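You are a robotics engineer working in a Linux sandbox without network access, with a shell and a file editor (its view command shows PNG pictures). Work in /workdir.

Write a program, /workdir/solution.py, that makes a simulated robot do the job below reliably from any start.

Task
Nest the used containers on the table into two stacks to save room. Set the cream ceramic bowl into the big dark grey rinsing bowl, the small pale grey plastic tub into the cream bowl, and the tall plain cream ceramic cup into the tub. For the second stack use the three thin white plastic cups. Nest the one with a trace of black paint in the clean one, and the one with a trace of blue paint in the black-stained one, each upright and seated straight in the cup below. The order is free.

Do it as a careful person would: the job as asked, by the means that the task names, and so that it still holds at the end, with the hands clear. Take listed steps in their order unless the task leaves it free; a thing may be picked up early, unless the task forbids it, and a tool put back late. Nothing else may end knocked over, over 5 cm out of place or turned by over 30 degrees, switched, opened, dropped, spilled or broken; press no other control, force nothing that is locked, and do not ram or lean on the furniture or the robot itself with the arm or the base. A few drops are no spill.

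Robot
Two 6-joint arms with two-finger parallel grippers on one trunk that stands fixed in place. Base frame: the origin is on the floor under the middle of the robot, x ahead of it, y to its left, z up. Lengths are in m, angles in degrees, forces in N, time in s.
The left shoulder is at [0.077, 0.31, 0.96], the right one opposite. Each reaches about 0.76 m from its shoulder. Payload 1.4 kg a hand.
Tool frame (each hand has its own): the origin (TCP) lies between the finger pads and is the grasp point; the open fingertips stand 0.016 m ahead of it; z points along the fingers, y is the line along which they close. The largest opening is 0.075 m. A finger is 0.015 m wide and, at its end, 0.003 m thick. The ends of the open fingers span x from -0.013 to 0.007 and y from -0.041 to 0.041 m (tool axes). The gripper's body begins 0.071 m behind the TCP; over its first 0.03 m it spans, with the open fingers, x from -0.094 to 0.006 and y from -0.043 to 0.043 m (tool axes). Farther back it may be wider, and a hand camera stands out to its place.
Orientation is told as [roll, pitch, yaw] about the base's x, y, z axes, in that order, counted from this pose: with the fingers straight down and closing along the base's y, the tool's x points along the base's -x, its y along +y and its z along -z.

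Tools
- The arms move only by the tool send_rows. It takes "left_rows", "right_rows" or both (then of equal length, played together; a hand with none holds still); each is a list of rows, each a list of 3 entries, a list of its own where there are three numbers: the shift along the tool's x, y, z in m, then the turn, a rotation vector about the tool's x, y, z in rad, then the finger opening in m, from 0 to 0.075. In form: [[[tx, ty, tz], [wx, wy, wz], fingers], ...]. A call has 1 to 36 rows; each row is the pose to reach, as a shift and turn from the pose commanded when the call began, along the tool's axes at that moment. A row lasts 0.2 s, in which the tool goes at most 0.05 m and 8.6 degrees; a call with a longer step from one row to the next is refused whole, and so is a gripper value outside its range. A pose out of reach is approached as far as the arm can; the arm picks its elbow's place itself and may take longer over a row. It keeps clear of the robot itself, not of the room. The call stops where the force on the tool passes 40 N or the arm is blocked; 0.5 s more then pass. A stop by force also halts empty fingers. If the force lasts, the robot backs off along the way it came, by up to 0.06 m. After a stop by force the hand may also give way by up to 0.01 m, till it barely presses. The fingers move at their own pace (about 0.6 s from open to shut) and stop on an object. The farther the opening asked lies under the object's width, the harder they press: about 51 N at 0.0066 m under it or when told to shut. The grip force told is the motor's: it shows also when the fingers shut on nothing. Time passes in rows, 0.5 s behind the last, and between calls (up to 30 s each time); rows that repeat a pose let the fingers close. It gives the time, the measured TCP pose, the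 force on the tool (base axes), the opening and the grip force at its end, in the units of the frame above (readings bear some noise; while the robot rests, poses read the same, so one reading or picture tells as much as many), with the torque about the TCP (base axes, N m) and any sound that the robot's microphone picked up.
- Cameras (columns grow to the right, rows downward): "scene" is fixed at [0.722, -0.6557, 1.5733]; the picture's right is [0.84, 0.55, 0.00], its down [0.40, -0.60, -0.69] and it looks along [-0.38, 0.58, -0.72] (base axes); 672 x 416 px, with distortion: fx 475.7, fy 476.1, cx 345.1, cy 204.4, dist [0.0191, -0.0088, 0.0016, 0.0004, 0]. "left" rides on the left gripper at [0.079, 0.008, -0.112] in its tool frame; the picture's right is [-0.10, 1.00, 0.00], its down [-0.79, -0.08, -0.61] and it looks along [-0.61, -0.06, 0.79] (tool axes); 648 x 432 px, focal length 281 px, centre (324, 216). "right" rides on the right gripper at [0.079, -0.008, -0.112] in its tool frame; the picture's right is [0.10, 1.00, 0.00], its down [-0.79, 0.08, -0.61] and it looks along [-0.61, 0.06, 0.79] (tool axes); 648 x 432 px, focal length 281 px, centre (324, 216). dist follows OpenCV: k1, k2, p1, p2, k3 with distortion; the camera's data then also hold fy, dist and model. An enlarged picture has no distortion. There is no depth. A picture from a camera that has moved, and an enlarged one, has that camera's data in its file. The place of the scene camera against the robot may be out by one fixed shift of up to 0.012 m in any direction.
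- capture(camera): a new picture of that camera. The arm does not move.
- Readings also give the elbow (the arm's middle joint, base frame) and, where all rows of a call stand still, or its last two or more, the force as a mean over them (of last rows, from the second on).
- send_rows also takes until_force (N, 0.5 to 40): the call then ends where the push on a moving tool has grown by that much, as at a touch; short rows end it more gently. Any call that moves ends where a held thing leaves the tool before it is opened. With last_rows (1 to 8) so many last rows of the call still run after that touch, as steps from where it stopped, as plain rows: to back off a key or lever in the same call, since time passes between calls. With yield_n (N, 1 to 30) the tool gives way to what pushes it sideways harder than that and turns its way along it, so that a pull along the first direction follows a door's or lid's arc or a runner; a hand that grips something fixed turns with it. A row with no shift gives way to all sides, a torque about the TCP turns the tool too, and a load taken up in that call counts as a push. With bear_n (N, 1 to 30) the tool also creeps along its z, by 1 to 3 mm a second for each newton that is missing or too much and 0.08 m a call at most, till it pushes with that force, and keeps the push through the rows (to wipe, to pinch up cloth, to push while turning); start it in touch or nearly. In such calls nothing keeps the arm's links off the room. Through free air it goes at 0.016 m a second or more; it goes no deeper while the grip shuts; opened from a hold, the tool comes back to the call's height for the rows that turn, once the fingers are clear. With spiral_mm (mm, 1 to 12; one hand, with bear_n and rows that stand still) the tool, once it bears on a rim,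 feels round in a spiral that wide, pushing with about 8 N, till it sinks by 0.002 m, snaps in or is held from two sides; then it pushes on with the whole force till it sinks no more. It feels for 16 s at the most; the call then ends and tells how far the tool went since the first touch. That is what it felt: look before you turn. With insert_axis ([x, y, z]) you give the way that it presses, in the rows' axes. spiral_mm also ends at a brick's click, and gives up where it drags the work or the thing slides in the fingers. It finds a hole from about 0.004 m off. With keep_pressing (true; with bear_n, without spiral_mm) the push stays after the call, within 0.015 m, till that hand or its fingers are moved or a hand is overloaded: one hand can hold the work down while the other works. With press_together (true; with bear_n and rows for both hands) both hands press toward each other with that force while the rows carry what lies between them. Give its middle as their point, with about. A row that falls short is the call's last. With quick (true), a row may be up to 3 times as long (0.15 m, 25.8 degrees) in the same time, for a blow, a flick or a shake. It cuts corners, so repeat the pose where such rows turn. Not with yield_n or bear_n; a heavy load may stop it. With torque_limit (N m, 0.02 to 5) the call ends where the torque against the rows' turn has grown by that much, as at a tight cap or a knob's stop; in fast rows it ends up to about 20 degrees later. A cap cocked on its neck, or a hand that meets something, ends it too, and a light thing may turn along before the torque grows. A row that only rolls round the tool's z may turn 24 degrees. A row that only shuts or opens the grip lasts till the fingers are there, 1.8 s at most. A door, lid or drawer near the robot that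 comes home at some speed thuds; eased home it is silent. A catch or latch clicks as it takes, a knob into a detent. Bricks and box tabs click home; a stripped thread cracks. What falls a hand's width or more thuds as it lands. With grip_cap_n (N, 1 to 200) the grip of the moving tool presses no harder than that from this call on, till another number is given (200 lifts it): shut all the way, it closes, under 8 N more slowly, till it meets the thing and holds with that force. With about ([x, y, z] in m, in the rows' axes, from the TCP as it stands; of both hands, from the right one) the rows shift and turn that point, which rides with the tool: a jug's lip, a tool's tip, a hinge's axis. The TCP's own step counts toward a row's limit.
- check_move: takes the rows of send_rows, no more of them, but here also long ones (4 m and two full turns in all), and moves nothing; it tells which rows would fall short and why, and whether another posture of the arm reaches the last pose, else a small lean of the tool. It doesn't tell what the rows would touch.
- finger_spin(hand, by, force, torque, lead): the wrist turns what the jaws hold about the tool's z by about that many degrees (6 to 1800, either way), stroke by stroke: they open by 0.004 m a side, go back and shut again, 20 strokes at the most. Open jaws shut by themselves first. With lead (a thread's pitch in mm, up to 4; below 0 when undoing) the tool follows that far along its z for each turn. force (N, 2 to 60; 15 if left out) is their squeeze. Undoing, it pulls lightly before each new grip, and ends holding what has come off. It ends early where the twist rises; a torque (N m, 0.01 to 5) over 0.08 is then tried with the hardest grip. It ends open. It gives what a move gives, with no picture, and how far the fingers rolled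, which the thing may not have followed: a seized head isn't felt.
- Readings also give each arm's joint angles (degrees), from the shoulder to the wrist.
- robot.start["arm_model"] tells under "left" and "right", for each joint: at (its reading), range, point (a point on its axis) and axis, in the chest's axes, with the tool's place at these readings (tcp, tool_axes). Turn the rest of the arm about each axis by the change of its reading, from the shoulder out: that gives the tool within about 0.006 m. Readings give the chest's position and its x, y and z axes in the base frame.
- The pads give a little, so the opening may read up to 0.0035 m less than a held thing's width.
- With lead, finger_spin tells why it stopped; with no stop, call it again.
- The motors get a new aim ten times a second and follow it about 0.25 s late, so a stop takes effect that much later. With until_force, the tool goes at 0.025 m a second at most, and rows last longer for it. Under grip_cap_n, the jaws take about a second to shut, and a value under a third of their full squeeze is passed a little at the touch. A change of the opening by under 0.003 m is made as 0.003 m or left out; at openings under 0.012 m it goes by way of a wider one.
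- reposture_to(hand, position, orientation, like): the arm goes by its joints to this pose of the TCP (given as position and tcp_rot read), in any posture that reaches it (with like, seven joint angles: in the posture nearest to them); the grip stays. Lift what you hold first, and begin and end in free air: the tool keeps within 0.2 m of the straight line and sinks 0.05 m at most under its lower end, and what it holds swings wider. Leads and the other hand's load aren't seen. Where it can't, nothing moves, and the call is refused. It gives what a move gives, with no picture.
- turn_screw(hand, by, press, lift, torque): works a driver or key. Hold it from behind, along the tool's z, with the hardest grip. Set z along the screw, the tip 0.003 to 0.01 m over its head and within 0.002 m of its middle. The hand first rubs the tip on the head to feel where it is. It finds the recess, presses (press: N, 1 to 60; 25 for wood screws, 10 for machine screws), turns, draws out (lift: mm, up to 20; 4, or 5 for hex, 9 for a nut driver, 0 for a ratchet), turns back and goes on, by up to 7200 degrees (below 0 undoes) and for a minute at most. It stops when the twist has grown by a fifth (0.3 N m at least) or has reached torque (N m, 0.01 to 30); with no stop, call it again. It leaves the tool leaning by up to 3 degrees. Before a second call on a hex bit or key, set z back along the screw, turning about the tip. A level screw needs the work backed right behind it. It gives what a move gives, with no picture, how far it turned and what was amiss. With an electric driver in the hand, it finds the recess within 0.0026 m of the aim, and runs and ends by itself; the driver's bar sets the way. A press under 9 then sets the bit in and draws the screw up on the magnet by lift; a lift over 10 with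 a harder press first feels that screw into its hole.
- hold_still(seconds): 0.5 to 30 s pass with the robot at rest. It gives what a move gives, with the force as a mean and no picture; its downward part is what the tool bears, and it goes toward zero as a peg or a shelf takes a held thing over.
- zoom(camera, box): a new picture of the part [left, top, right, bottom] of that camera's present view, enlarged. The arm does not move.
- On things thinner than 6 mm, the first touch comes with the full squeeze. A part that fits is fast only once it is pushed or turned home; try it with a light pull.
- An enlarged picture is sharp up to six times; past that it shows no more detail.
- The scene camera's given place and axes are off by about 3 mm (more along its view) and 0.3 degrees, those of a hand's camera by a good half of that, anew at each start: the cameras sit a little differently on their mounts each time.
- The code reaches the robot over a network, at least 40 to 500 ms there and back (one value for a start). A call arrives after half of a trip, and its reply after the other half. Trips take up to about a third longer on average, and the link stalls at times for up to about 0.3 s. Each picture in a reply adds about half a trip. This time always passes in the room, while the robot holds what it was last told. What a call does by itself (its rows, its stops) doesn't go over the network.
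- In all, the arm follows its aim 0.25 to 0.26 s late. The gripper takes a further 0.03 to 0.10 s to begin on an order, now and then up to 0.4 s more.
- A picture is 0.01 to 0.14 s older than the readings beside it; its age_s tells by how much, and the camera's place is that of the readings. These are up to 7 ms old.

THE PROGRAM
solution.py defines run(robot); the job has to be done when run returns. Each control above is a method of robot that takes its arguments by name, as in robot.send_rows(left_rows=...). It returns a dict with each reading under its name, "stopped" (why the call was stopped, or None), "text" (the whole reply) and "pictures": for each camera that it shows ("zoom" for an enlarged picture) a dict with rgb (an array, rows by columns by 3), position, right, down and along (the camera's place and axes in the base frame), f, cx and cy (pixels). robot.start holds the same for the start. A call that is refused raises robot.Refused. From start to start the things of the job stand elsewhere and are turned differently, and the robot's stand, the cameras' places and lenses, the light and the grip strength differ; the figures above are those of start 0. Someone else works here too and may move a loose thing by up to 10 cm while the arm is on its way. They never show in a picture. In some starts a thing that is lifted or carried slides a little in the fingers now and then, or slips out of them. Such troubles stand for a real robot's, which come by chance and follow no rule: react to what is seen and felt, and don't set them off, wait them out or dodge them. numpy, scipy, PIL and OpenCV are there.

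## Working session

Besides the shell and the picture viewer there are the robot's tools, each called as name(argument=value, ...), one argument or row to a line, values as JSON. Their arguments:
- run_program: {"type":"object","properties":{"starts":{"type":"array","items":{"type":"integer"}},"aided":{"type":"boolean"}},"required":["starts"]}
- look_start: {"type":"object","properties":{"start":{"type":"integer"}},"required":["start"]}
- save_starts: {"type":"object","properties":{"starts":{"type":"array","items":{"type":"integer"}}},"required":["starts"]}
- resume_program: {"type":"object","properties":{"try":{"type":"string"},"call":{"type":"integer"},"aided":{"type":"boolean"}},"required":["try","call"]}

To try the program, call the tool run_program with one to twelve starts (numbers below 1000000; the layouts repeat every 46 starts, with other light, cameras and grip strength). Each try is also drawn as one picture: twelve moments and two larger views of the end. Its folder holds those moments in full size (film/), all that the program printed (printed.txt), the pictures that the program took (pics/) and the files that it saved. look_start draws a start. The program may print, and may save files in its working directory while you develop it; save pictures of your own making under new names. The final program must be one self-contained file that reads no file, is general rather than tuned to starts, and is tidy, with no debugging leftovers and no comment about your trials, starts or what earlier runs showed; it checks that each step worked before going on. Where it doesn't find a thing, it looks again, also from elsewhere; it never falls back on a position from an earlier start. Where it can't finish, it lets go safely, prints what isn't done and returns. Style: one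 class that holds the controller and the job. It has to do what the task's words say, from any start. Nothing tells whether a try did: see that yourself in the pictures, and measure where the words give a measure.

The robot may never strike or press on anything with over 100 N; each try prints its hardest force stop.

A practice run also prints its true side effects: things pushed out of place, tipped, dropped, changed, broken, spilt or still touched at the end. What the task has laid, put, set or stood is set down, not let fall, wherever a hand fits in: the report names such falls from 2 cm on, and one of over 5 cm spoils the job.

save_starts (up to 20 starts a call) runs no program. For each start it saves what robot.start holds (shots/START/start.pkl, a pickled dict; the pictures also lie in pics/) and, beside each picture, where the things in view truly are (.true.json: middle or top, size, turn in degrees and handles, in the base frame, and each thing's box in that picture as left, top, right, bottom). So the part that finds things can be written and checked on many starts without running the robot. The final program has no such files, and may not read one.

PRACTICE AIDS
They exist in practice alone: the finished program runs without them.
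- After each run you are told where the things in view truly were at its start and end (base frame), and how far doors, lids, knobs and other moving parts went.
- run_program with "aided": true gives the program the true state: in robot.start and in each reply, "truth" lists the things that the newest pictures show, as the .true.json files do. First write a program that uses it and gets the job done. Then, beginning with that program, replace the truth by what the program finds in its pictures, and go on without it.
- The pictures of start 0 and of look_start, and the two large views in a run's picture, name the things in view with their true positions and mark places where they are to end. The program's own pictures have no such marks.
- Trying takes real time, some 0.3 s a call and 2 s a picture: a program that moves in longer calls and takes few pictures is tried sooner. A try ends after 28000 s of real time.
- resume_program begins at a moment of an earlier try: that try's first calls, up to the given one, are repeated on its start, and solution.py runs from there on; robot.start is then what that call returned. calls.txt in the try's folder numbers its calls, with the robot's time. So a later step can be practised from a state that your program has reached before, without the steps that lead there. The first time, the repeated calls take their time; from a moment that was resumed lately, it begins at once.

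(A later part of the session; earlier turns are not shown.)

```bash
cd /workdir && cat src/c_arm.py src/d_head.py
```

```text
# --------------------------------------------------------------------------------------- gripper and arm

# A finger in slices along the tool's z: z, least x, greatest x, thickness.
FINGER = np.array([[0.016, -0.005, 0.007, 0.003], [0.006, -0.012, 0.008, 0.0045], [-0.005, -0.020, 0.009, 0.007],
                   [-0.020, -0.030, 0.011, 0.011], [-0.034, -0.041, 0.012, 0.016], [-0.047, -0.060, 0.013, 0.020],
                   [-0.060, -0.087, 0.015, 0.023], [-0.074, -0.087, 0.015, 0.023]])
FINE_FINGER = np.stack([np.interp(np.linspace(0, 5, 16), range(len(FINGER)), c) for c in FINGER.T], 1)
# The gripper's body, its motor, and the camera on its stalk.
HOUSING = np.concatenate([box_points(np.linspace(-0.094, 0.015, 5), np.linspace(-0.046, 0.046, 5), [-0.1, -0.068]),
                          box_points([-0.085, -0.003], [-0.04, 0.0, 0.04], [-0.135, -0.17, -0.2]),
                          *[box_points([x], [-0.019, 0.0, 0.019], [z]) for x, z in
                            ((0.025, -0.133), (0.05, -0.128), (0.071, -0.118), (0.087, -0.106), (0.099, -0.123),
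                             (0.084, -0.136))]])


def finger_points(side, width, slices=FINE_FINGER, count=3):
    z, back, front, thick = (column[:, None, None] for column in slices.T)
    x = back + (front - back) * np.linspace(0, 1, count)[:, None]
    y = side * (width / 2 + thick * np.array([0.0, 1.0]))
    return np.stack(np.broadcast_arrays(x, y, z), -1).reshape(-1, 3)


def both_fingers(width):
    return np.concatenate([finger_points(side, width) for side in (-1, 1)])


def skin(form):
    """Points all over the outside of a container."""
    return np.concatenate([ring(form, wall_radius(form, z), z, 20) for z in np.linspace(0, -form.height, 5)])


def clearance(points, things):
    """Least distance from each set of points to the walls and floors of containers."""
    least = np.full(points.shape[:-2], 1.0)
    for thing in things:
        form = thing.shape
        r, z = radial(thing, points)
        near = (r < form.radius + 0.06) & (z < 0.05)
        corners = np.vstack([form.wall, [0.0, -form.height]])
        lines = np.diff(corners, axis=0)
        offset = np.stack([r[near], z[near]], -1)[:, None] - corners[:-1]
        share = np.clip((offset * lines).sum(-1) / (lines ** 2).sum(-1), 0, 1)
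        gaps = np.full(r.shape, 0.05)
        gaps[near] = np.linalg.norm(offset - share[..., None] * lines, axis=-1).min(-1) * form.oval
        gaps -= (r < wall_radius(form, z)) * min(form.radius - form.inner, 0.003)
        least = np.minimum(least, gaps.min(-1))
    return least


def flare_of(form):
    return np.arctan2(form.radius - wall_radius(form, -form.pinch), form.pinch)


def up_the_wall(thing, tool):
    """The direction in which the fingers leave a container's wall."""
    out = unit(apply(inverse(thing.pose), tool[:3, 3]) * [1, 1, 0])
    return thing.pose[:3, :3] @ unit(UP + out * np.tan(flare_of(thing.shape)))


def pinch(form, side, tilt, depth, skew=0.0):
    """The tool's pose, in a container's frame, that holds the wall, and the opening that the wall takes up.

    side says which finger is outside, tilt leans the fingers forward in the plane of the wall, and depth is
    how far they reach down it.  skew turns them out of that plane, so that they meet the wall's near side.
    """
    flare = flare_of(form)
    out, down = np.array([np.cos(flare), 0, -np.sin(flare)]), -np.array([np.sin(flare), 0, np.cos(flare)])
    level = np.cross(side * out, down)
    c, s = np.cos(np.radians(tilt)), np.sin(np.radians(tilt))
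    x, _, z = finger_points(1, 0.0, count=12).T
    along, deep = c * x - s * z, s * x + c * z
    patch = along[deep > deep.max() - depth]
    width = form.radius - np.sqrt(form.inner ** 2 - min(np.ptp(patch) / 2, 0.9 * form.inner) ** 2)
    middle = [form.radius, 0, 0] - out * width / 2
    place = middle + down * (depth - deep.max()) - level * (patch.min() + patch.max()) / 2
    tool = frame(place, np.column_stack([c * level + s * down, side * out, c * down - s * level]))
    skew = np.radians(skew)
    return motion(np.r_[0, 0, 0, -side * skew * UP], middle) @ tool, width + np.ptp(patch) * np.sin(skew)


def cover(view, points, margin):
    """Mark the hull of the points as not clear in the view."""
    if (apply(inverse(view.pose), points)[:, 2] > 0.005).all():
        hull = cv2.convexHull(np.rint(np.clip(project(view, points), -20000, 20000)).astype(np.int32))
        cv2.fillPoly(view.clear, [hull], 0)
        cv2.polylines(view.clear, [hull], True, 0, int(2 * margin + 1))


def cover_gripper(view, tool, width):
    margin = 3 + 0.012 * view.focal[0]
    for side in (-1, 1):
        for k in range(len(FINGER) - 1):
            cover(view, apply(tool, finger_points(side, width, FINGER[k:k + 2])), margin)
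    half = max(0.046, width / 2 + 0.023)
    cover(view, apply(tool, box_points([-0.094, 0.015], [-half, half], [-0.1, -0.068])), margin)


def arm_links(start, hand):
    """Link lengths and joint ranges, from the description that the robot gives."""
    told = start["arm_model"][hand]
    used = [0, 1, 3, 4, 5, 6]
    base, shoulder, elbow, wrist, side, last = np.array(told["point"])[used]
    x, _, z = np.array(told["tool_axes"])
    crossing = last + z * np.dot(side - last, z)
    upper, fore = elbow - shoulder, wrist - elbow
    bend = np.arccos(np.dot(unit(upper), unit(fore)))
    return Record(foot=np.array([base[0], base[1], shoulder[2]]) + start["chest position"],
                  shoulder=np.linalg.norm((shoulder - base)[:2]), upper=np.linalg.norm(upper),
                  fore=np.linalg.norm(fore), wrist=np.linalg.norm(crossing - wrist),
                  crook=np.radians(told["at"][3]) - bend, tool_length=np.dot(told["tcp"] - crossing, z),
                  tool_offset=np.dot(told["tcp"] - crossing, x), range=np.array(told["range"])[used],
                  sense=-1 if hand == "left" else 1)


def posture(links, tools):
    """The arm, elbow up, at tool poses: its joints' angles (degrees), places and axes, and the spare reach."""
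    x, z = tools[..., :3, 0], tools[..., :3, 2]
    crossing = tools[..., :3, 3] - links.tool_length * z - links.tool_offset * x
    outward = unit((crossing - links.foot) * [1, 1, 0])
    hinge = np.cross(UP, outward)

    def in_plane(angle):
        return np.sin(angle)[..., None] * outward + np.cos(angle)[..., None] * UP

    swing = np.arctan2(outward[..., 1], outward[..., 0])
    pitch = np.arctan2((z * outward).sum(-1), z[..., 2]) % (2 * np.pi)
    shoulder, wrist = links.foot + links.shoulder * outward, crossing - links.wrist * in_plane(pitch)
    out, high = ((wrist - shoulder) * outward).sum(-1), (wrist - shoulder)[..., 2]
    span, upper, fore = np.hypot(out, high), links.upper, links.fore
    bend = np.arccos(np.clip((span ** 2 - upper ** 2 - fore ** 2) / (2 * upper * fore), -1, 1))
    lift = np.arctan2(out, high) - np.arctan2(fore * np.sin(bend), upper + fore * np.cos(bend))
    elbow = bend + links.crook
    sway = np.pi / 2 - links.sense * np.arcsin(np.clip((z * hinge).sum(-1), -1, 1))
    pin = in_plane(pitch + np.pi / 2)
    roll = np.arctan2((np.cross(pin, x) * z).sum(-1), (pin * x).sum(-1))
    angles = np.stack([links.sense * swing, lift, elbow, pitch - lift - elbow, sway, links.sense * roll], -1)
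    places = np.broadcast_arrays(links.foot, shoulder, shoulder + upper * in_plane(lift), wrist, crossing, crossing)
    axes = np.broadcast_arrays(UP, hinge, hinge, hinge, pin, z)
    return Record(angles=np.degrees(angles), places=np.stack(places, -2), axes=np.stack(axes, -2), swing=swing,
                  outward=outward, spare=upper + fore - span)


def shortfall(value, wanted):
    """A cost that grows from 0 to 1 as a value drops from what is wanted to 0, and is endless under that."""
    return np.where(value < 0, np.inf, np.clip(1 - value / wanted, 0, 1) ** 2)


def blend(start, end, shares):
    """Poses on the straight way between two."""
    return nudged(start, np.asarray(shares)[:, None] * twist_between(start, end))


def swing_between(links, start, end, count=25):
    """Poses on the way between two that goes round the arm's first joint."""
    swings = [posture(links, pose).swing for pose in (start, end)]
    ends = [motion(np.r_[0, 0, 0, -swing * UP], links.foot) @ pose for swing, pose in zip(swings, (start, end))]
    twists = np.outer(np.linspace(*swings, count), np.r_[0, 0, 0, UP])
    return motion(twists, links.foot) @ blend(*ends, np.linspace(0, 1, count))


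def paced(way, spare, step, degrees):
    """Poses, one for each row, that run along a way with a soft start and stop.

    spare is the reach that is left at each pose: near full stretch the elbow has to swing far for a short
    step, and the hand keeps to its way only if it goes slowly there.
    """
    twists = twist_between(way[:-1], way[1:])
    rows = np.max([np.linalg.norm(twists[:, :3], axis=1) / step,
                   np.linalg.norm(twists[:, 3:], axis=1) / np.radians(degrees),
                   np.abs(np.diff(3.2 / np.sqrt(np.maximum(spare, 0.008))))], 0)
    run = np.r_[0, np.cumsum(rows + 1e-9)]
    count = np.arange(int(run[-1]) + 2)
    speed = np.minimum(np.minimum(count + 1, count[::-1] + 1), 2)
    at = np.interp(np.cumsum(speed) / speed.sum() * run[-1], run, np.arange(len(way)))
    index = np.minimum(at.astype(int), len(way) - 2)
    return nudged(way[index], (at - index)[:, None] * twists[index])


def heading(yaw, tilt):
    """Tool axes that lean the fingers by tilt (degrees) from straight down toward the direction yaw (rad)."""
    yaw, tilt = np.broadcast_arrays(yaw, np.radians(tilt))
    return turn(yaw[..., None] * UP) @ turn(tilt[..., None] * np.array([0.0, -1.0, 0.0])) @ TOOL_DOWN


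# ------------------------------------------------------------------------------------------ the controller

KINDS = ("basin", "bowl", "tub", "mug", "cup", "cup", "cup")
JOB = (("bowl", "basin"), ("tub", "bowl"), ("mug", "tub"), ("black cup", "clean cup"), ("blue cup", "black cup"))
# Spread of what the readings don't tell: six joint offsets, a shift of the whole arm, and a local rest.
LOCAL_ERROR = doubt_of(0.002, 0.45)
ARM_ERROR = block_diag(np.diag(np.radians([0.4, 0.4, 1.0, 3.5, 2.0, 3.0]) ** 2), np.eye(3) * 0.012 ** 2, LOCAL_ERROR)
TILTS = (20, 10, 30, 0, 40, 50, 55, 60, 65, 70)
APPROACH_GAP = 0.03
RELEASE_GAPS = (0.026, 0.018, 0.012)
EMPTY_WIDTH = 0.0012
TRAVEL_HEIGHT = TABLE + 0.19
# Metres and degrees for each row.
BRISK, CAREFUL, GENTLE = (0.036, 6.5), (0.022, 5.0), (0.008, 2.5)


class Setback(Exception):
    """A step didn't turn out as it should."""


class Nester:
    """Drives the two arms and does the job."""

    def __init__(self, robot):
        self.robot = robot
        self.last = robot.start
        self.things = []
        self.lost = [[standing(kind)] for kind in KINDS]
        self.whole_scene = None
        self.searched = False
        self.tried = Counter()
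        self.scene_shift = np.zeros(3)
        self.arms = [self.make_arm(hand) for hand in HANDS]

    def make_arm(self, hand):
        arm = Record(hand=hand, links=arm_links(self.last, hand), opening=0.075, load=None, grip=None, origin=None,
                     error=np.zeros(len(ARM_ERROR)), doubt=ARM_ERROR.copy(), tied=False, parked=False)
        arm.seen_at = self.reading(arm)
        arm.mount = inverse(arm.seen_at) @ make_view(self.last["pictures"][hand]).pose
        return arm

    # ------------------------------------------------------------------------------- where the hands are

    def reading(self, arm):
        axes = Rotation.from_euler("xyz", self.last[arm.hand + "_tcp_rot"], degrees=True).as_matrix()
        return frame(self.last[arm.hand + "_position"], axes @ TOOL_DOWN)

    def width(self, arm):
        return self.last[arm.hand + "_width"]

    @staticmethod
    def nearness(arm, readings):
        """How much of the local error that was seen last still holds at these poses."""
        twist = twist_between(arm.seen_at, readings)
        return np.exp(-np.linalg.norm(twist[..., :3], axis=-1) / 0.2 - np.linalg.norm(twist[..., 3:], axis=-1))

    def error_slopes(self, arm, readings):
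        """The twist of the tool that each of the arm's errors makes."""
        joints = posture(arm.links, readings)
        swung = np.concatenate([np.cross(joints.axes, readings[..., None, :3, 3] - joints.places), joints.axes], -1)
        shift = np.broadcast_to(np.eye(6, 3), readings.shape[:-2] + (6, 3))
        local = self.nearness(arm, readings)[..., None, None] * np.eye(6)
        return np.concatenate([np.swapaxes(swung, -1, -2), shift, local], -1)

    def on_map(self, arm, readings):
        return nudged(readings, self.error_slopes(arm, readings) @ arm.error)

    def as_read(self, arm, tools):
        """What the arm would read with its tool at these poses on the map."""
        readings = tools
        for _ in range(3):
            readings = nudged(tools, -self.error_slopes(arm, readings) @ arm.error)
        return readings

    def tool(self, arm):
        return self.on_map(arm, self.reading(arm))

    def spare_reach(self, arm, tools):
        """The reach that is left at poses, both as the arm reads them and as it stands."""
        return np.minimum(posture(arm.links, self.as_read(arm, tools)).spare, posture(arm.links, tools).spare - 0.005)

    def strain(self, arm, tools):
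        """How awkward poses are for an arm; endless where it can't take them."""
        angles = posture(arm.links, np.array([tools, self.as_read(arm, tools)])).angles
        room = np.minimum(angles - arm.links.range[:, 0], arm.links.range[:, 1] - angles).min((0, -1))
        twisted = ((angles[0, ..., 4] - 90) / 90) ** 2 + (angles[0, ..., 5] / 150) ** 2
        return shortfall(room - 2, 15) + 2 * shortfall(self.spare_reach(arm, tools) - 0.003, 0.03) + twisted

    # --------------------------------------------------------------------------------------------- moving

    def send(self, arm, readings):
        """Play poses as rows.  They count from where the tool is read, so its lag is made up for.

        False if the rows ended early only because the opened fingers came off a thing.
        """
        origin = self.reading(arm)
        arm.parked = False
        for first in range(0, len(readings), 36):
            part = readings[first:first + 36]
            rows = [[step[:3, 3].tolist(), turn_of(step[:3, :3]).tolist(), float(arm.opening)]
                    for step in inverse(origin) @ part]
            self.last = self.robot.send_rows(**{arm.hand + "_rows": rows})
            origin, stopped = part[-1], self.last["stopped"]
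            if arm.load:
                arm.load.pose = self.tool(arm) @ arm.grip
                if self.width(arm) < EMPTY_WIDTH:
                    self.give_up_place(arm.load, "slipped out of the fingers")
            if stopped and (arm.load or "left the tool" not in stopped):
                raise Setback(f"the {arm.hand} hand was {stopped}")
            if stopped:
                return False
        return True

    def follow(self, arm, way, pace):
        """Go along poses on the map."""
        way = [self.tool(arm), *way]
        way = np.concatenate([blend(one, other, np.arange(1, 6) / 5) for one, other in zip(way, way[1:])])
        while True:
            way = np.concatenate([[self.tool(arm)], way])
            if self.send(arm, paced(self.as_read(arm, way), self.spare_reach(arm, way), *pace)):
                return
            way = way[np.linalg.norm(twist_between(self.tool(arm), way), axis=1).argmin():]

    def settle(self, arm, goal, tolerance=0.001, tries=4):
        """Correct small misses, which the joints' friction leaves."""
        for _ in range(tries):
            miss = twist_between(self.tool(arm), goal)
            if np.linalg.norm(miss[:3]) < tolerance and np.linalg.norm(miss[3:]) < 10 * tolerance:
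                break
            self.follow(arm, [goal], GENTLE)

    def open_to(self, arm, opening):
        arm.opening = opening
        self.send(arm, np.array([self.reading(arm)] * 4))

    def within_reach(self, arm, tools):
        """The poses, drawn toward the arm where they lie beyond its reach."""
        for _ in range(3):
            lacking = np.maximum(0.006 - self.spare_reach(arm, tools), 0)
            tools = shifted(tools, -lacking[..., None] * posture(arm.links, tools).outward)
        return tools

    def standing_things(self, *but):
        held = [arm.load for arm in self.arms]
        return [thing for thing in self.things if thing not in held and thing not in but]

    def routes(self, arm, start, goal):
        """Ways between two poses, each as legs up, across and down; the lowest come first."""
        middle = swing_between(arm.links, start, goal, 3)[1]
        outward = posture(arm.links, middle).outward
        neutral = frame(arm.links.foot + 0.38 * outward, heading(np.arctan2(outward[1], outward[0]), 30.0))
        crossings = [swing_between(arm.links, start, goal)]
        if not arm.load:
            crossings.append(np.concatenate([swing_between(arm.links, start, neutral, 13),
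                                             swing_between(arm.links, neutral, goal, 13)]))
        far = np.linalg.norm(start[:2, 3] - goal[:2, 3]) > 0.15
        lowest = TRAVEL_HEIGHT if self.lost or (far and not arm.load) else min(start[2, 3], goal[2, 3])
        for across in crossings:
            for height in lowest + np.arange(0, 0.15, 0.015):
                raised = shifted(across, np.maximum(height - across[:, 2, 3], 0)[:, None] * UP)
                raised = self.within_reach(arm, raised)
                yield [blend(start, raised[0], [0.5, 1]), raised, blend(raised[-1], goal, [0.5, 1])]

    def travel(self, arm, goal):
        """Go through free air to a pose, no higher than is needed to clear what stands on the way."""
        for other in self.arms:
            if other is not arm and not other.parked and not other.load:
                self.park(other)
        self.take_route(arm, goal)

    def headroom(self, arm, tools):
        """How far the gripper and its load keep off the containers and off what may lie on the table."""
        points = np.concatenate([HOUSING, both_fingers(arm.opening)[::3]])
        if arm.load:
            points = np.concatenate([points, apply(arm.grip, skin(arm.load.shape))])
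        points = apply(tools, points)
        return np.minimum(clearance(points, self.standing_things()), points[..., 2].min(-1) - TABLE - 0.012)

    def take_route(self, arm, goal):
        best, least = None, np.inf
        for legs in self.routes(arm, self.tool(arm), goal):
            unreachable = np.isinf(self.strain(arm, legs[1][1:-1])).sum()
            cost = max(0.028 - self.headroom(arm, legs[1]).min(), 0) + 0.01 * unreachable
            if cost < least - 0.002:
                best, least = legs, cost
            if least < 0.002:
                break
        for leg in best:
            if np.abs(twist_between(self.tool(arm), leg[-1])).max() > 0.008:
                self.follow(arm, leg, CAREFUL if arm.load else BRISK)

    def rise(self, arm, height):
        goal = self.within_reach(arm, shifted(self.tool(arm), height * UP))
        self.follow(arm, [goal], GENTLE)
        if goal[2, 3] - self.tool(arm)[2, 3] > 0.008:
            self.follow(arm, [goal], GENTLE)

    def stand_back(self, arm, tool):
        """A free pose behind this one, from where the camera sees what is under it, and past the load."""
        ahead = unit(-tool[:3, 0] * [1, 1, 0])
        aside = unit(tool[:3, 1] * [1, 1, 0]) * (-np.sign(arm.grip[1, 3]) if arm.load else 0)
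        steps = box_points([0.1, 0.07, 0.04, 0.0], [0.07, 0.035, 0.0], [0.0, 0.03, 0.06])
        tools = self.within_reach(arm, shifted(tool, steps @ np.array([-ahead, aside, UP])))
        cost = self.strain(arm, tools) + 4 * shortfall(self.headroom(arm, tools) - 0.012, 0.02)
        return tools[np.argmin(np.minimum(cost, 100) + steps @ [-12, -10, 10])]

    def park(self, arm):
        """Swing an arm aside, out of the way of the other one and of the scene camera."""
        yaw = -arm.links.sense * np.radians(75)
        place = arm.links.foot + [0.27 * np.cos(yaw), 0.27 * np.sin(yaw), 0.06]
        self.take_route(arm, self.on_map(arm, frame(place, heading(yaw, 5.0))))
        arm.parked = True
```

```bash
cd /workdir && cat src/e_see.py
```

```text
    # --------------------------------------------------------------------------------------------- seeing

    def scene_view(self, box=None):
        if box is None:
            view = make_view(self.robot.capture(camera="scene")["pictures"]["scene"])
        else:
            view = make_view(self.robot.zoom(camera="scene", box=[int(v) for v in box])["pictures"]["zoom"])
        view.pose = shifted(view.pose, self.scene_shift)
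        cube = box_points(*[[-0.028, 0.028]] * 3)
        for arm in self.arms:
            tool = self.tool(arm)
            cover_gripper(view, tool, self.width(arm))
            cover(view, apply(tool, HOUSING[HOUSING[:, 0] < 0.02]), 2)
            places = posture(arm.links, tool).places
            for one, other in zip(places[:4], places[1:5]):
                cover(view, np.concatenate([one + cube, other + cube]), 2)
        return view

    def close_up(self, point, radius):
        """An enlarged scene picture of what lies round a point; None where the camera doesn't see it."""
        whole = self.whole_scene
        middle = project(whole, point)
        if np.any(middle < 0) or np.any(middle > whole.size):
            return None
        half = radius * whole.focal[0] / np.linalg.norm(point - whole.pose[:3, 3])
        half = np.clip(half / whole.size[1], 1 / 12, 1 / 2) * whole.size
        middle = np.clip(middle, half, whole.size - half)
        return self.scene_view(np.r_[middle - half, middle + half])

    def close_up_of(self, thing):
        return self.close_up(thing.pose[:3, 3] - UP * thing.shape.height / 3, thing.shape.radius + 0.03)

    def look(self, arm):
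        """Take a picture with a hand's camera, and by it tie the arm to the map and check its load."""
        view = make_view(self.robot.capture(camera=arm.hand)["pictures"][arm.hand])
        reading = view.pose @ inverse(arm.mount)
        kept = np.r_[np.ones(9), np.full(6, min(self.nearness(arm, reading), 0.9))]
        arm.error, arm.doubt, arm.seen_at = arm.error * kept, arm.doubt * np.outer(kept, kept), reading
        arm.doubt[9:, 9:] += (1 - kept[-1] ** 2) * LOCAL_ERROR
        tool = self.on_map(arm, reading)
        view.pose = tool @ arm.mount
        cover_gripper(view, tool, self.width(arm))
        if arm.load:
            self.measure_grip(arm, view, tool)
        slopes = self.error_slopes(arm, reading)
        doubt = slopes @ arm.doubt @ slopes.T
        held = [arm.load] if arm.load else []
        result = locate(view, self.standing_things(), held, doubt, tool[:3, 3])
        if result.support > (0.35 if arm.tied else 0.45) and result.count > (30 if arm.tied else 150):
            gain = arm.doubt @ slopes.T @ np.linalg.inv(doubt)
            arm.error = arm.error - gain @ result.twist
            arm.doubt = arm.doubt + gain @ (result.doubt - doubt) @ gain.T
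            arm.tied = True
            tool = self.on_map(arm, reading)
            view.pose = tool @ arm.mount
        if arm.load:
            arm.load.pose = tool @ arm.grip
        view.result = result
        return view

    def measure_grip(self, arm, view, tool):
        """See how the load sits in the fingers."""
        arm.load.pose = tool @ arm.grip
        axes = block_diag(tool[:3, :3], tool[:3, :3])
        doubt = axes @ doubt_of([0.004, 0.002, 0.004], [3, 6, 4]) @ axes.T
        result = locate(view, [arm.load], self.things, doubt, tool[:3, 3])
        if result.support < 0.42:
            result = locate(view, [arm.load], self.things, 6 * doubt, tool[:3, 3])
        view.grip_result = result
        if result.support > 0.42:
            arm.load.pose = result.move @ arm.load.pose
            arm.grip = inverse(tool) @ arm.load.pose

    def stack_of(self, thing):
        """A thing and all that stand in it."""
        return [thing] + [t for guest in self.things if guest.host is thing for t in self.stack_of(guest)]

    @staticmethod
    def base_of(thing):
        while thing.host:
            thing = thing.host
        return thing

    def check_place(self, view, thing):
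        """Whether the view shows a thing's stack where the map has it (None if it can't tell); refines the map."""
        stack = self.stack_of(self.base_of(thing))
        result = locate(view, stack, self.things, doubt_of([0.004, 0.004, 0.0015], [0.3, 0.3, 3]))
        view.place_result = result
        if result.count < 25:
            return None
        if result.support < 0.4:
            return False
        for member in stack:
            member.pose = result.move @ member.pose
        if len(stack) > 1:
            self.measure(view, stack[-1], doubt_of(0.001, [1, 1, 0.1]))
        return True

    def measure(self, view, thing, doubt):
        """Fit one thing by itself; False if the view doesn't show it well."""
        result = locate(view, [thing], self.things, doubt)
        view.measure_result = result
        if result.count < 50 or result.support < 0.5:
            return False
        thing.pose = result.move @ thing.pose
        return True

    def confirm(self, arm, thing):
        """Look whether a thing still stands in its place; the scene camera helps where the hand's is in doubt."""
        seen = self.check_place(self.look(arm), thing)
        if seen:
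            return
        view = self.close_up_of(self.base_of(thing))
        in_scene = self.check_place(view, thing) if view else None
        if seen is False and in_scene is not False:
            self.last = self.robot.hold_still(seconds=1.0)
            arm.doubt[9:, 9:] += 4 * LOCAL_ERROR
            seen = self.check_place(self.look(arm), thing)
        if seen is False and in_scene:
            raise Setback(f"the {arm.hand} hand's camera can't make out the {thing.name}")
        if not seen and False in (seen, in_scene):
            self.give_up_place(self.base_of(thing), "is no longer where it was")

    def cross_check(self, thing, host):
        """By how much a held thing is off its place on the map, level and against its host, in the scene camera's view."""
        view = self.close_up_of(thing)
        if view is None:
            return np.zeros(3)
        held = locate(view, [thing], self.things, doubt_of([0.004, 0.004, 0.0015], [2, 2, 0.1]))
        below = locate(view, self.stack_of(self.base_of(host)), self.things,
                       doubt_of([0.004, 0.004, 0.0015], [0.3, 0.3, 2]), host.pose[:3, 3])
        if min(held.count, below.count) < 40 or held.support < 0.6 or below.support < 0.45:
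            return np.zeros(3)
        return (apply(held.move, foot_of(thing)) - foot_of(thing) - below.twist[:3]) * [1, 1, 0]

    def viewpoint(self, point, distance=0.25, steepest=25, arms=None, around=0):
        """An arm and a pose from which its camera sees a point from high above."""
        best = None
        for arm in arms or self.arms:
            tilt, slant, yaw = box_points(np.arange(0, 61, 10), np.arange(steepest, 71, 5), [-25, -12, 0, 12, 25]).T
            way = point - arm.links.foot
            bearing = np.arctan2(way[1], way[0]) + np.radians(yaw + around)
            sight = -(heading(bearing, slant)[..., 2])
            axes = heading(bearing, tilt)
            tools = frame(point + distance * sight - axes @ arm.mount[:3, 3], axes)
            off = slant - tilt
            cost = self.strain(arm, tools) + slant / 25 + ((off - 20) / 15) ** 2 \
                + np.where((off < 10) | (off > 40) | (tools[:, 2, 3] < TABLE + 0.135), np.inf, 0) + 0.3 * arm.parked
            if best is None or cost.min() < best[0]:
                best = cost.min(), arm, tools[cost.argmin()]
        if np.isinf(best[0]):
            return self.viewpoint(point, distance + 0.08, steepest, arms, around) if distance < 0.6 else None
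        return best[1:]

    def look_at(self, point, **options):
        """Move a hand to where its camera sees a point, and look; None if no hand gets there."""
        found = self.viewpoint(point, **options)
        if found is None:
            return None
        if not found[0].tied:
            self.tie(found[0])
            found = self.viewpoint(point, **options)
        return found and self.look_from(*found)

    def look_from(self, arm, pose):
        arm.opening = 0.075
        self.travel(arm, pose)
        return self.look(arm)

    def tie(self, arm):
        """Find out an arm's errors from views of the whole map."""
        places = np.array([thing.pose[:3, 3] for thing in self.standing_things()])
        nearest = places[np.argsort(np.linalg.norm(places - arm.links.foot, axis=1))]
        for point, distance in ((nearest[:4].mean(0), 0.34), (nearest[:2].mean(0), 0.28), (places.mean(0), 0.4)):
            found = None if arm.tied else self.viewpoint(point, distance, arms=[arm])
            if found:
                self.look_from(*found)
        if not arm.tied:
            raise Setback(f"the {arm.hand} hand's camera doesn't show the containers")

    # ------------------------------------------------------------------------------------------ searching

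    def give_up_place(self, thing, why):
        """Take a thing, with what stands in it, off the map, and break off the step."""
        stack = self.stack_of(thing)
        for arm in self.arms:
            if arm.load is thing:
                arm.load = None
        self.things = [other for other in self.things if other not in stack]
        self.lost.append(stack)
        self.searched, thing.host = False, None
        if len(stack) == 1:
            thing.pose = stood_up(thing.pose, thing.shape, thing.pose[:3, 3] + UP)
        raise Setback(f"the {thing.name} {why}")

    def has_room(self, guess):
        return all(apart(guess, t) > 0.9 * (guess.shape.radius * guess.shape.oval + t.shape.radius * t.shape.oval)
                   for t in self.standing_things())

    def identify(self, view, stack):
        """The move that lays a guessed stack on what the view shows; None if it shows no such stack."""
        result = locate(view, stack, self.things, doubt_of([0.005, 0.005, 0.006], [0.3, 0.3, 8]))
        stack = moved(stack, result.move)
        if result.count > 60 and result.support > (0.55 if len(stack) == 1 else 0.48) \
                and abs(foot_of(stack[0])[2] - TABLE) < 0.02 and self.has_room(stack[0]) \
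                and has_its_colour(view, stack[-1], self.things + stack[:-1]):
            return result.move
        return None

    def search(self, view, area=WORK_AREA, enlarge=False):
        """Put those of the lost containers on the map that a view shows."""
        guesses = [guess for stack in self.lost for guess in candidates(view, stack, 4, area, self.standing_things())]
        tried = []
        for guess in sorted(guesses, key=lambda g: -g.support):
            stack = moved(guess.stack, guess.move)
            again = any(t.kind == stack[0].kind and apart(t, stack[0]) < 0.004 for t in tried)
            if guess.stack in self.lost and guess.support > 0.3 and self.has_room(stack[0]) and not again:
                tried.append(stack[0])
                near = self.close_up_of(stack[0]) if enlarge else view
                move = self.identify(near, stack) if near else None
                if move is not None:
                    for thing in guess.stack:
                        thing.pose, thing.seen_in = move @ guess.move @ thing.pose, near
                    self.regain(guess.stack)

    def regain(self, stack):
        self.lost.remove(stack)
        self.things += stack

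    def search_in_hosts(self, view):
        """Look whether a lost container has fallen into another one."""
        for thing in [stack[0] for stack in self.lost if len(stack) == 1]:
            for host in self.standing_things():
                takes_it = host.shape.radius >= thing.shape.radius and self.stack_of(host) == [host]
                if takes_it and thing not in self.things and apart(thing, host) < host.shape.radius + 0.04:
                    guess = body(thing.kind, self.seat(thing, host))
                    result = locate(view, [guess], self.things, doubt_of(0.012, [12, 12, 0.1]))
                    guess.pose = result.move @ guess.pose
                    if result.count > 60 and result.support > 0.55 and guess.pose[2, 3] > host.pose[2, 3] - 0.02 \
                            and np.linalg.norm(guess.pose[:3, 3] - host.pose[:3, 3]) > 0.01 * (thing.kind == host.kind):
                        thing.pose = guess.pose
                        thing.host = host if self.is_seated(thing, host) else None
                        self.regain(next(stack for stack in self.lost if stack[0] is thing))

    def survey(self):
        """Make the map."""
        for arm in self.arms:
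            self.park(arm)
        self.whole_scene = self.scene_view()
        self.search(self.whole_scene, enlarge=True)
        if self.things:
            self.scene_shift = UP * np.median([TABLE - foot_of(thing)[2] for thing in self.things])
            self.whole_scene.pose = shifted(self.whole_scene.pose, self.scene_shift)
        for thing in self.things:
            view = thing.seen_in
            view.pose = shifted(view.pose, self.scene_shift)
            thing.pose = stood_up(shifted(thing.pose, self.scene_shift), thing.shape, view.pose[:3, 3])
            thing.paint = paint_in(view, thing, self.things) if thing.kind == "cup" else None

    def search_views(self):
        """Views in which to look for what is lost, each with its area: first near by, then from everywhere."""
        places = [stack[0].pose[:3, 3] for stack in self.lost if stack[0].pose[:2, 3].any()]
        areas = [[(middle - 0.14, middle + 0.14) for middle in place[:2]] for place in places]
        for place, area in zip(places, areas):
            for arm in self.arms:
                if arm.tied and not arm.parked:
                    yield self.look(arm), area, False
                    self.take_route(arm, self.stand_back(arm, self.tool(arm)))
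                    yield self.look(arm), area, False
            yield self.close_up(place, 0.17), area, True
        for arm in self.arms:
            if arm.load:
                self.put_down(arm)
        for place, area in zip(places, areas):
            yield self.look_at(place, distance=0.3), area, False
        for arm in self.arms:
            self.park(arm)
        self.whole_scene = self.scene_view()
        yield self.whole_scene, WORK_AREA, True
        for x, y, _ in box_points([0.35, 0.65], [-0.45, -0.15, 0.15, 0.45], [0]):
            yield self.close_up(np.array([x, y, TABLE]), 0.2), [(x - 0.22, x + 0.22), (y - 0.18, y + 0.18)], True
        for x, y, _ in box_points([0.42, 0.68], [-0.4, -0.13, 0.13, 0.4], [0]):
            yield self.look_at(np.array([x, y, TABLE]), distance=0.36), [(x - 0.3, x + 0.3), (y - 0.3, y + 0.3)], False

    def find_lost(self):
        for view, area, enlarge in self.search_views():
            if view:
                self.search(view, area, enlarge)
                self.search_in_hosts(view)
            if not self.lost:
                break
        self.searched = True
```

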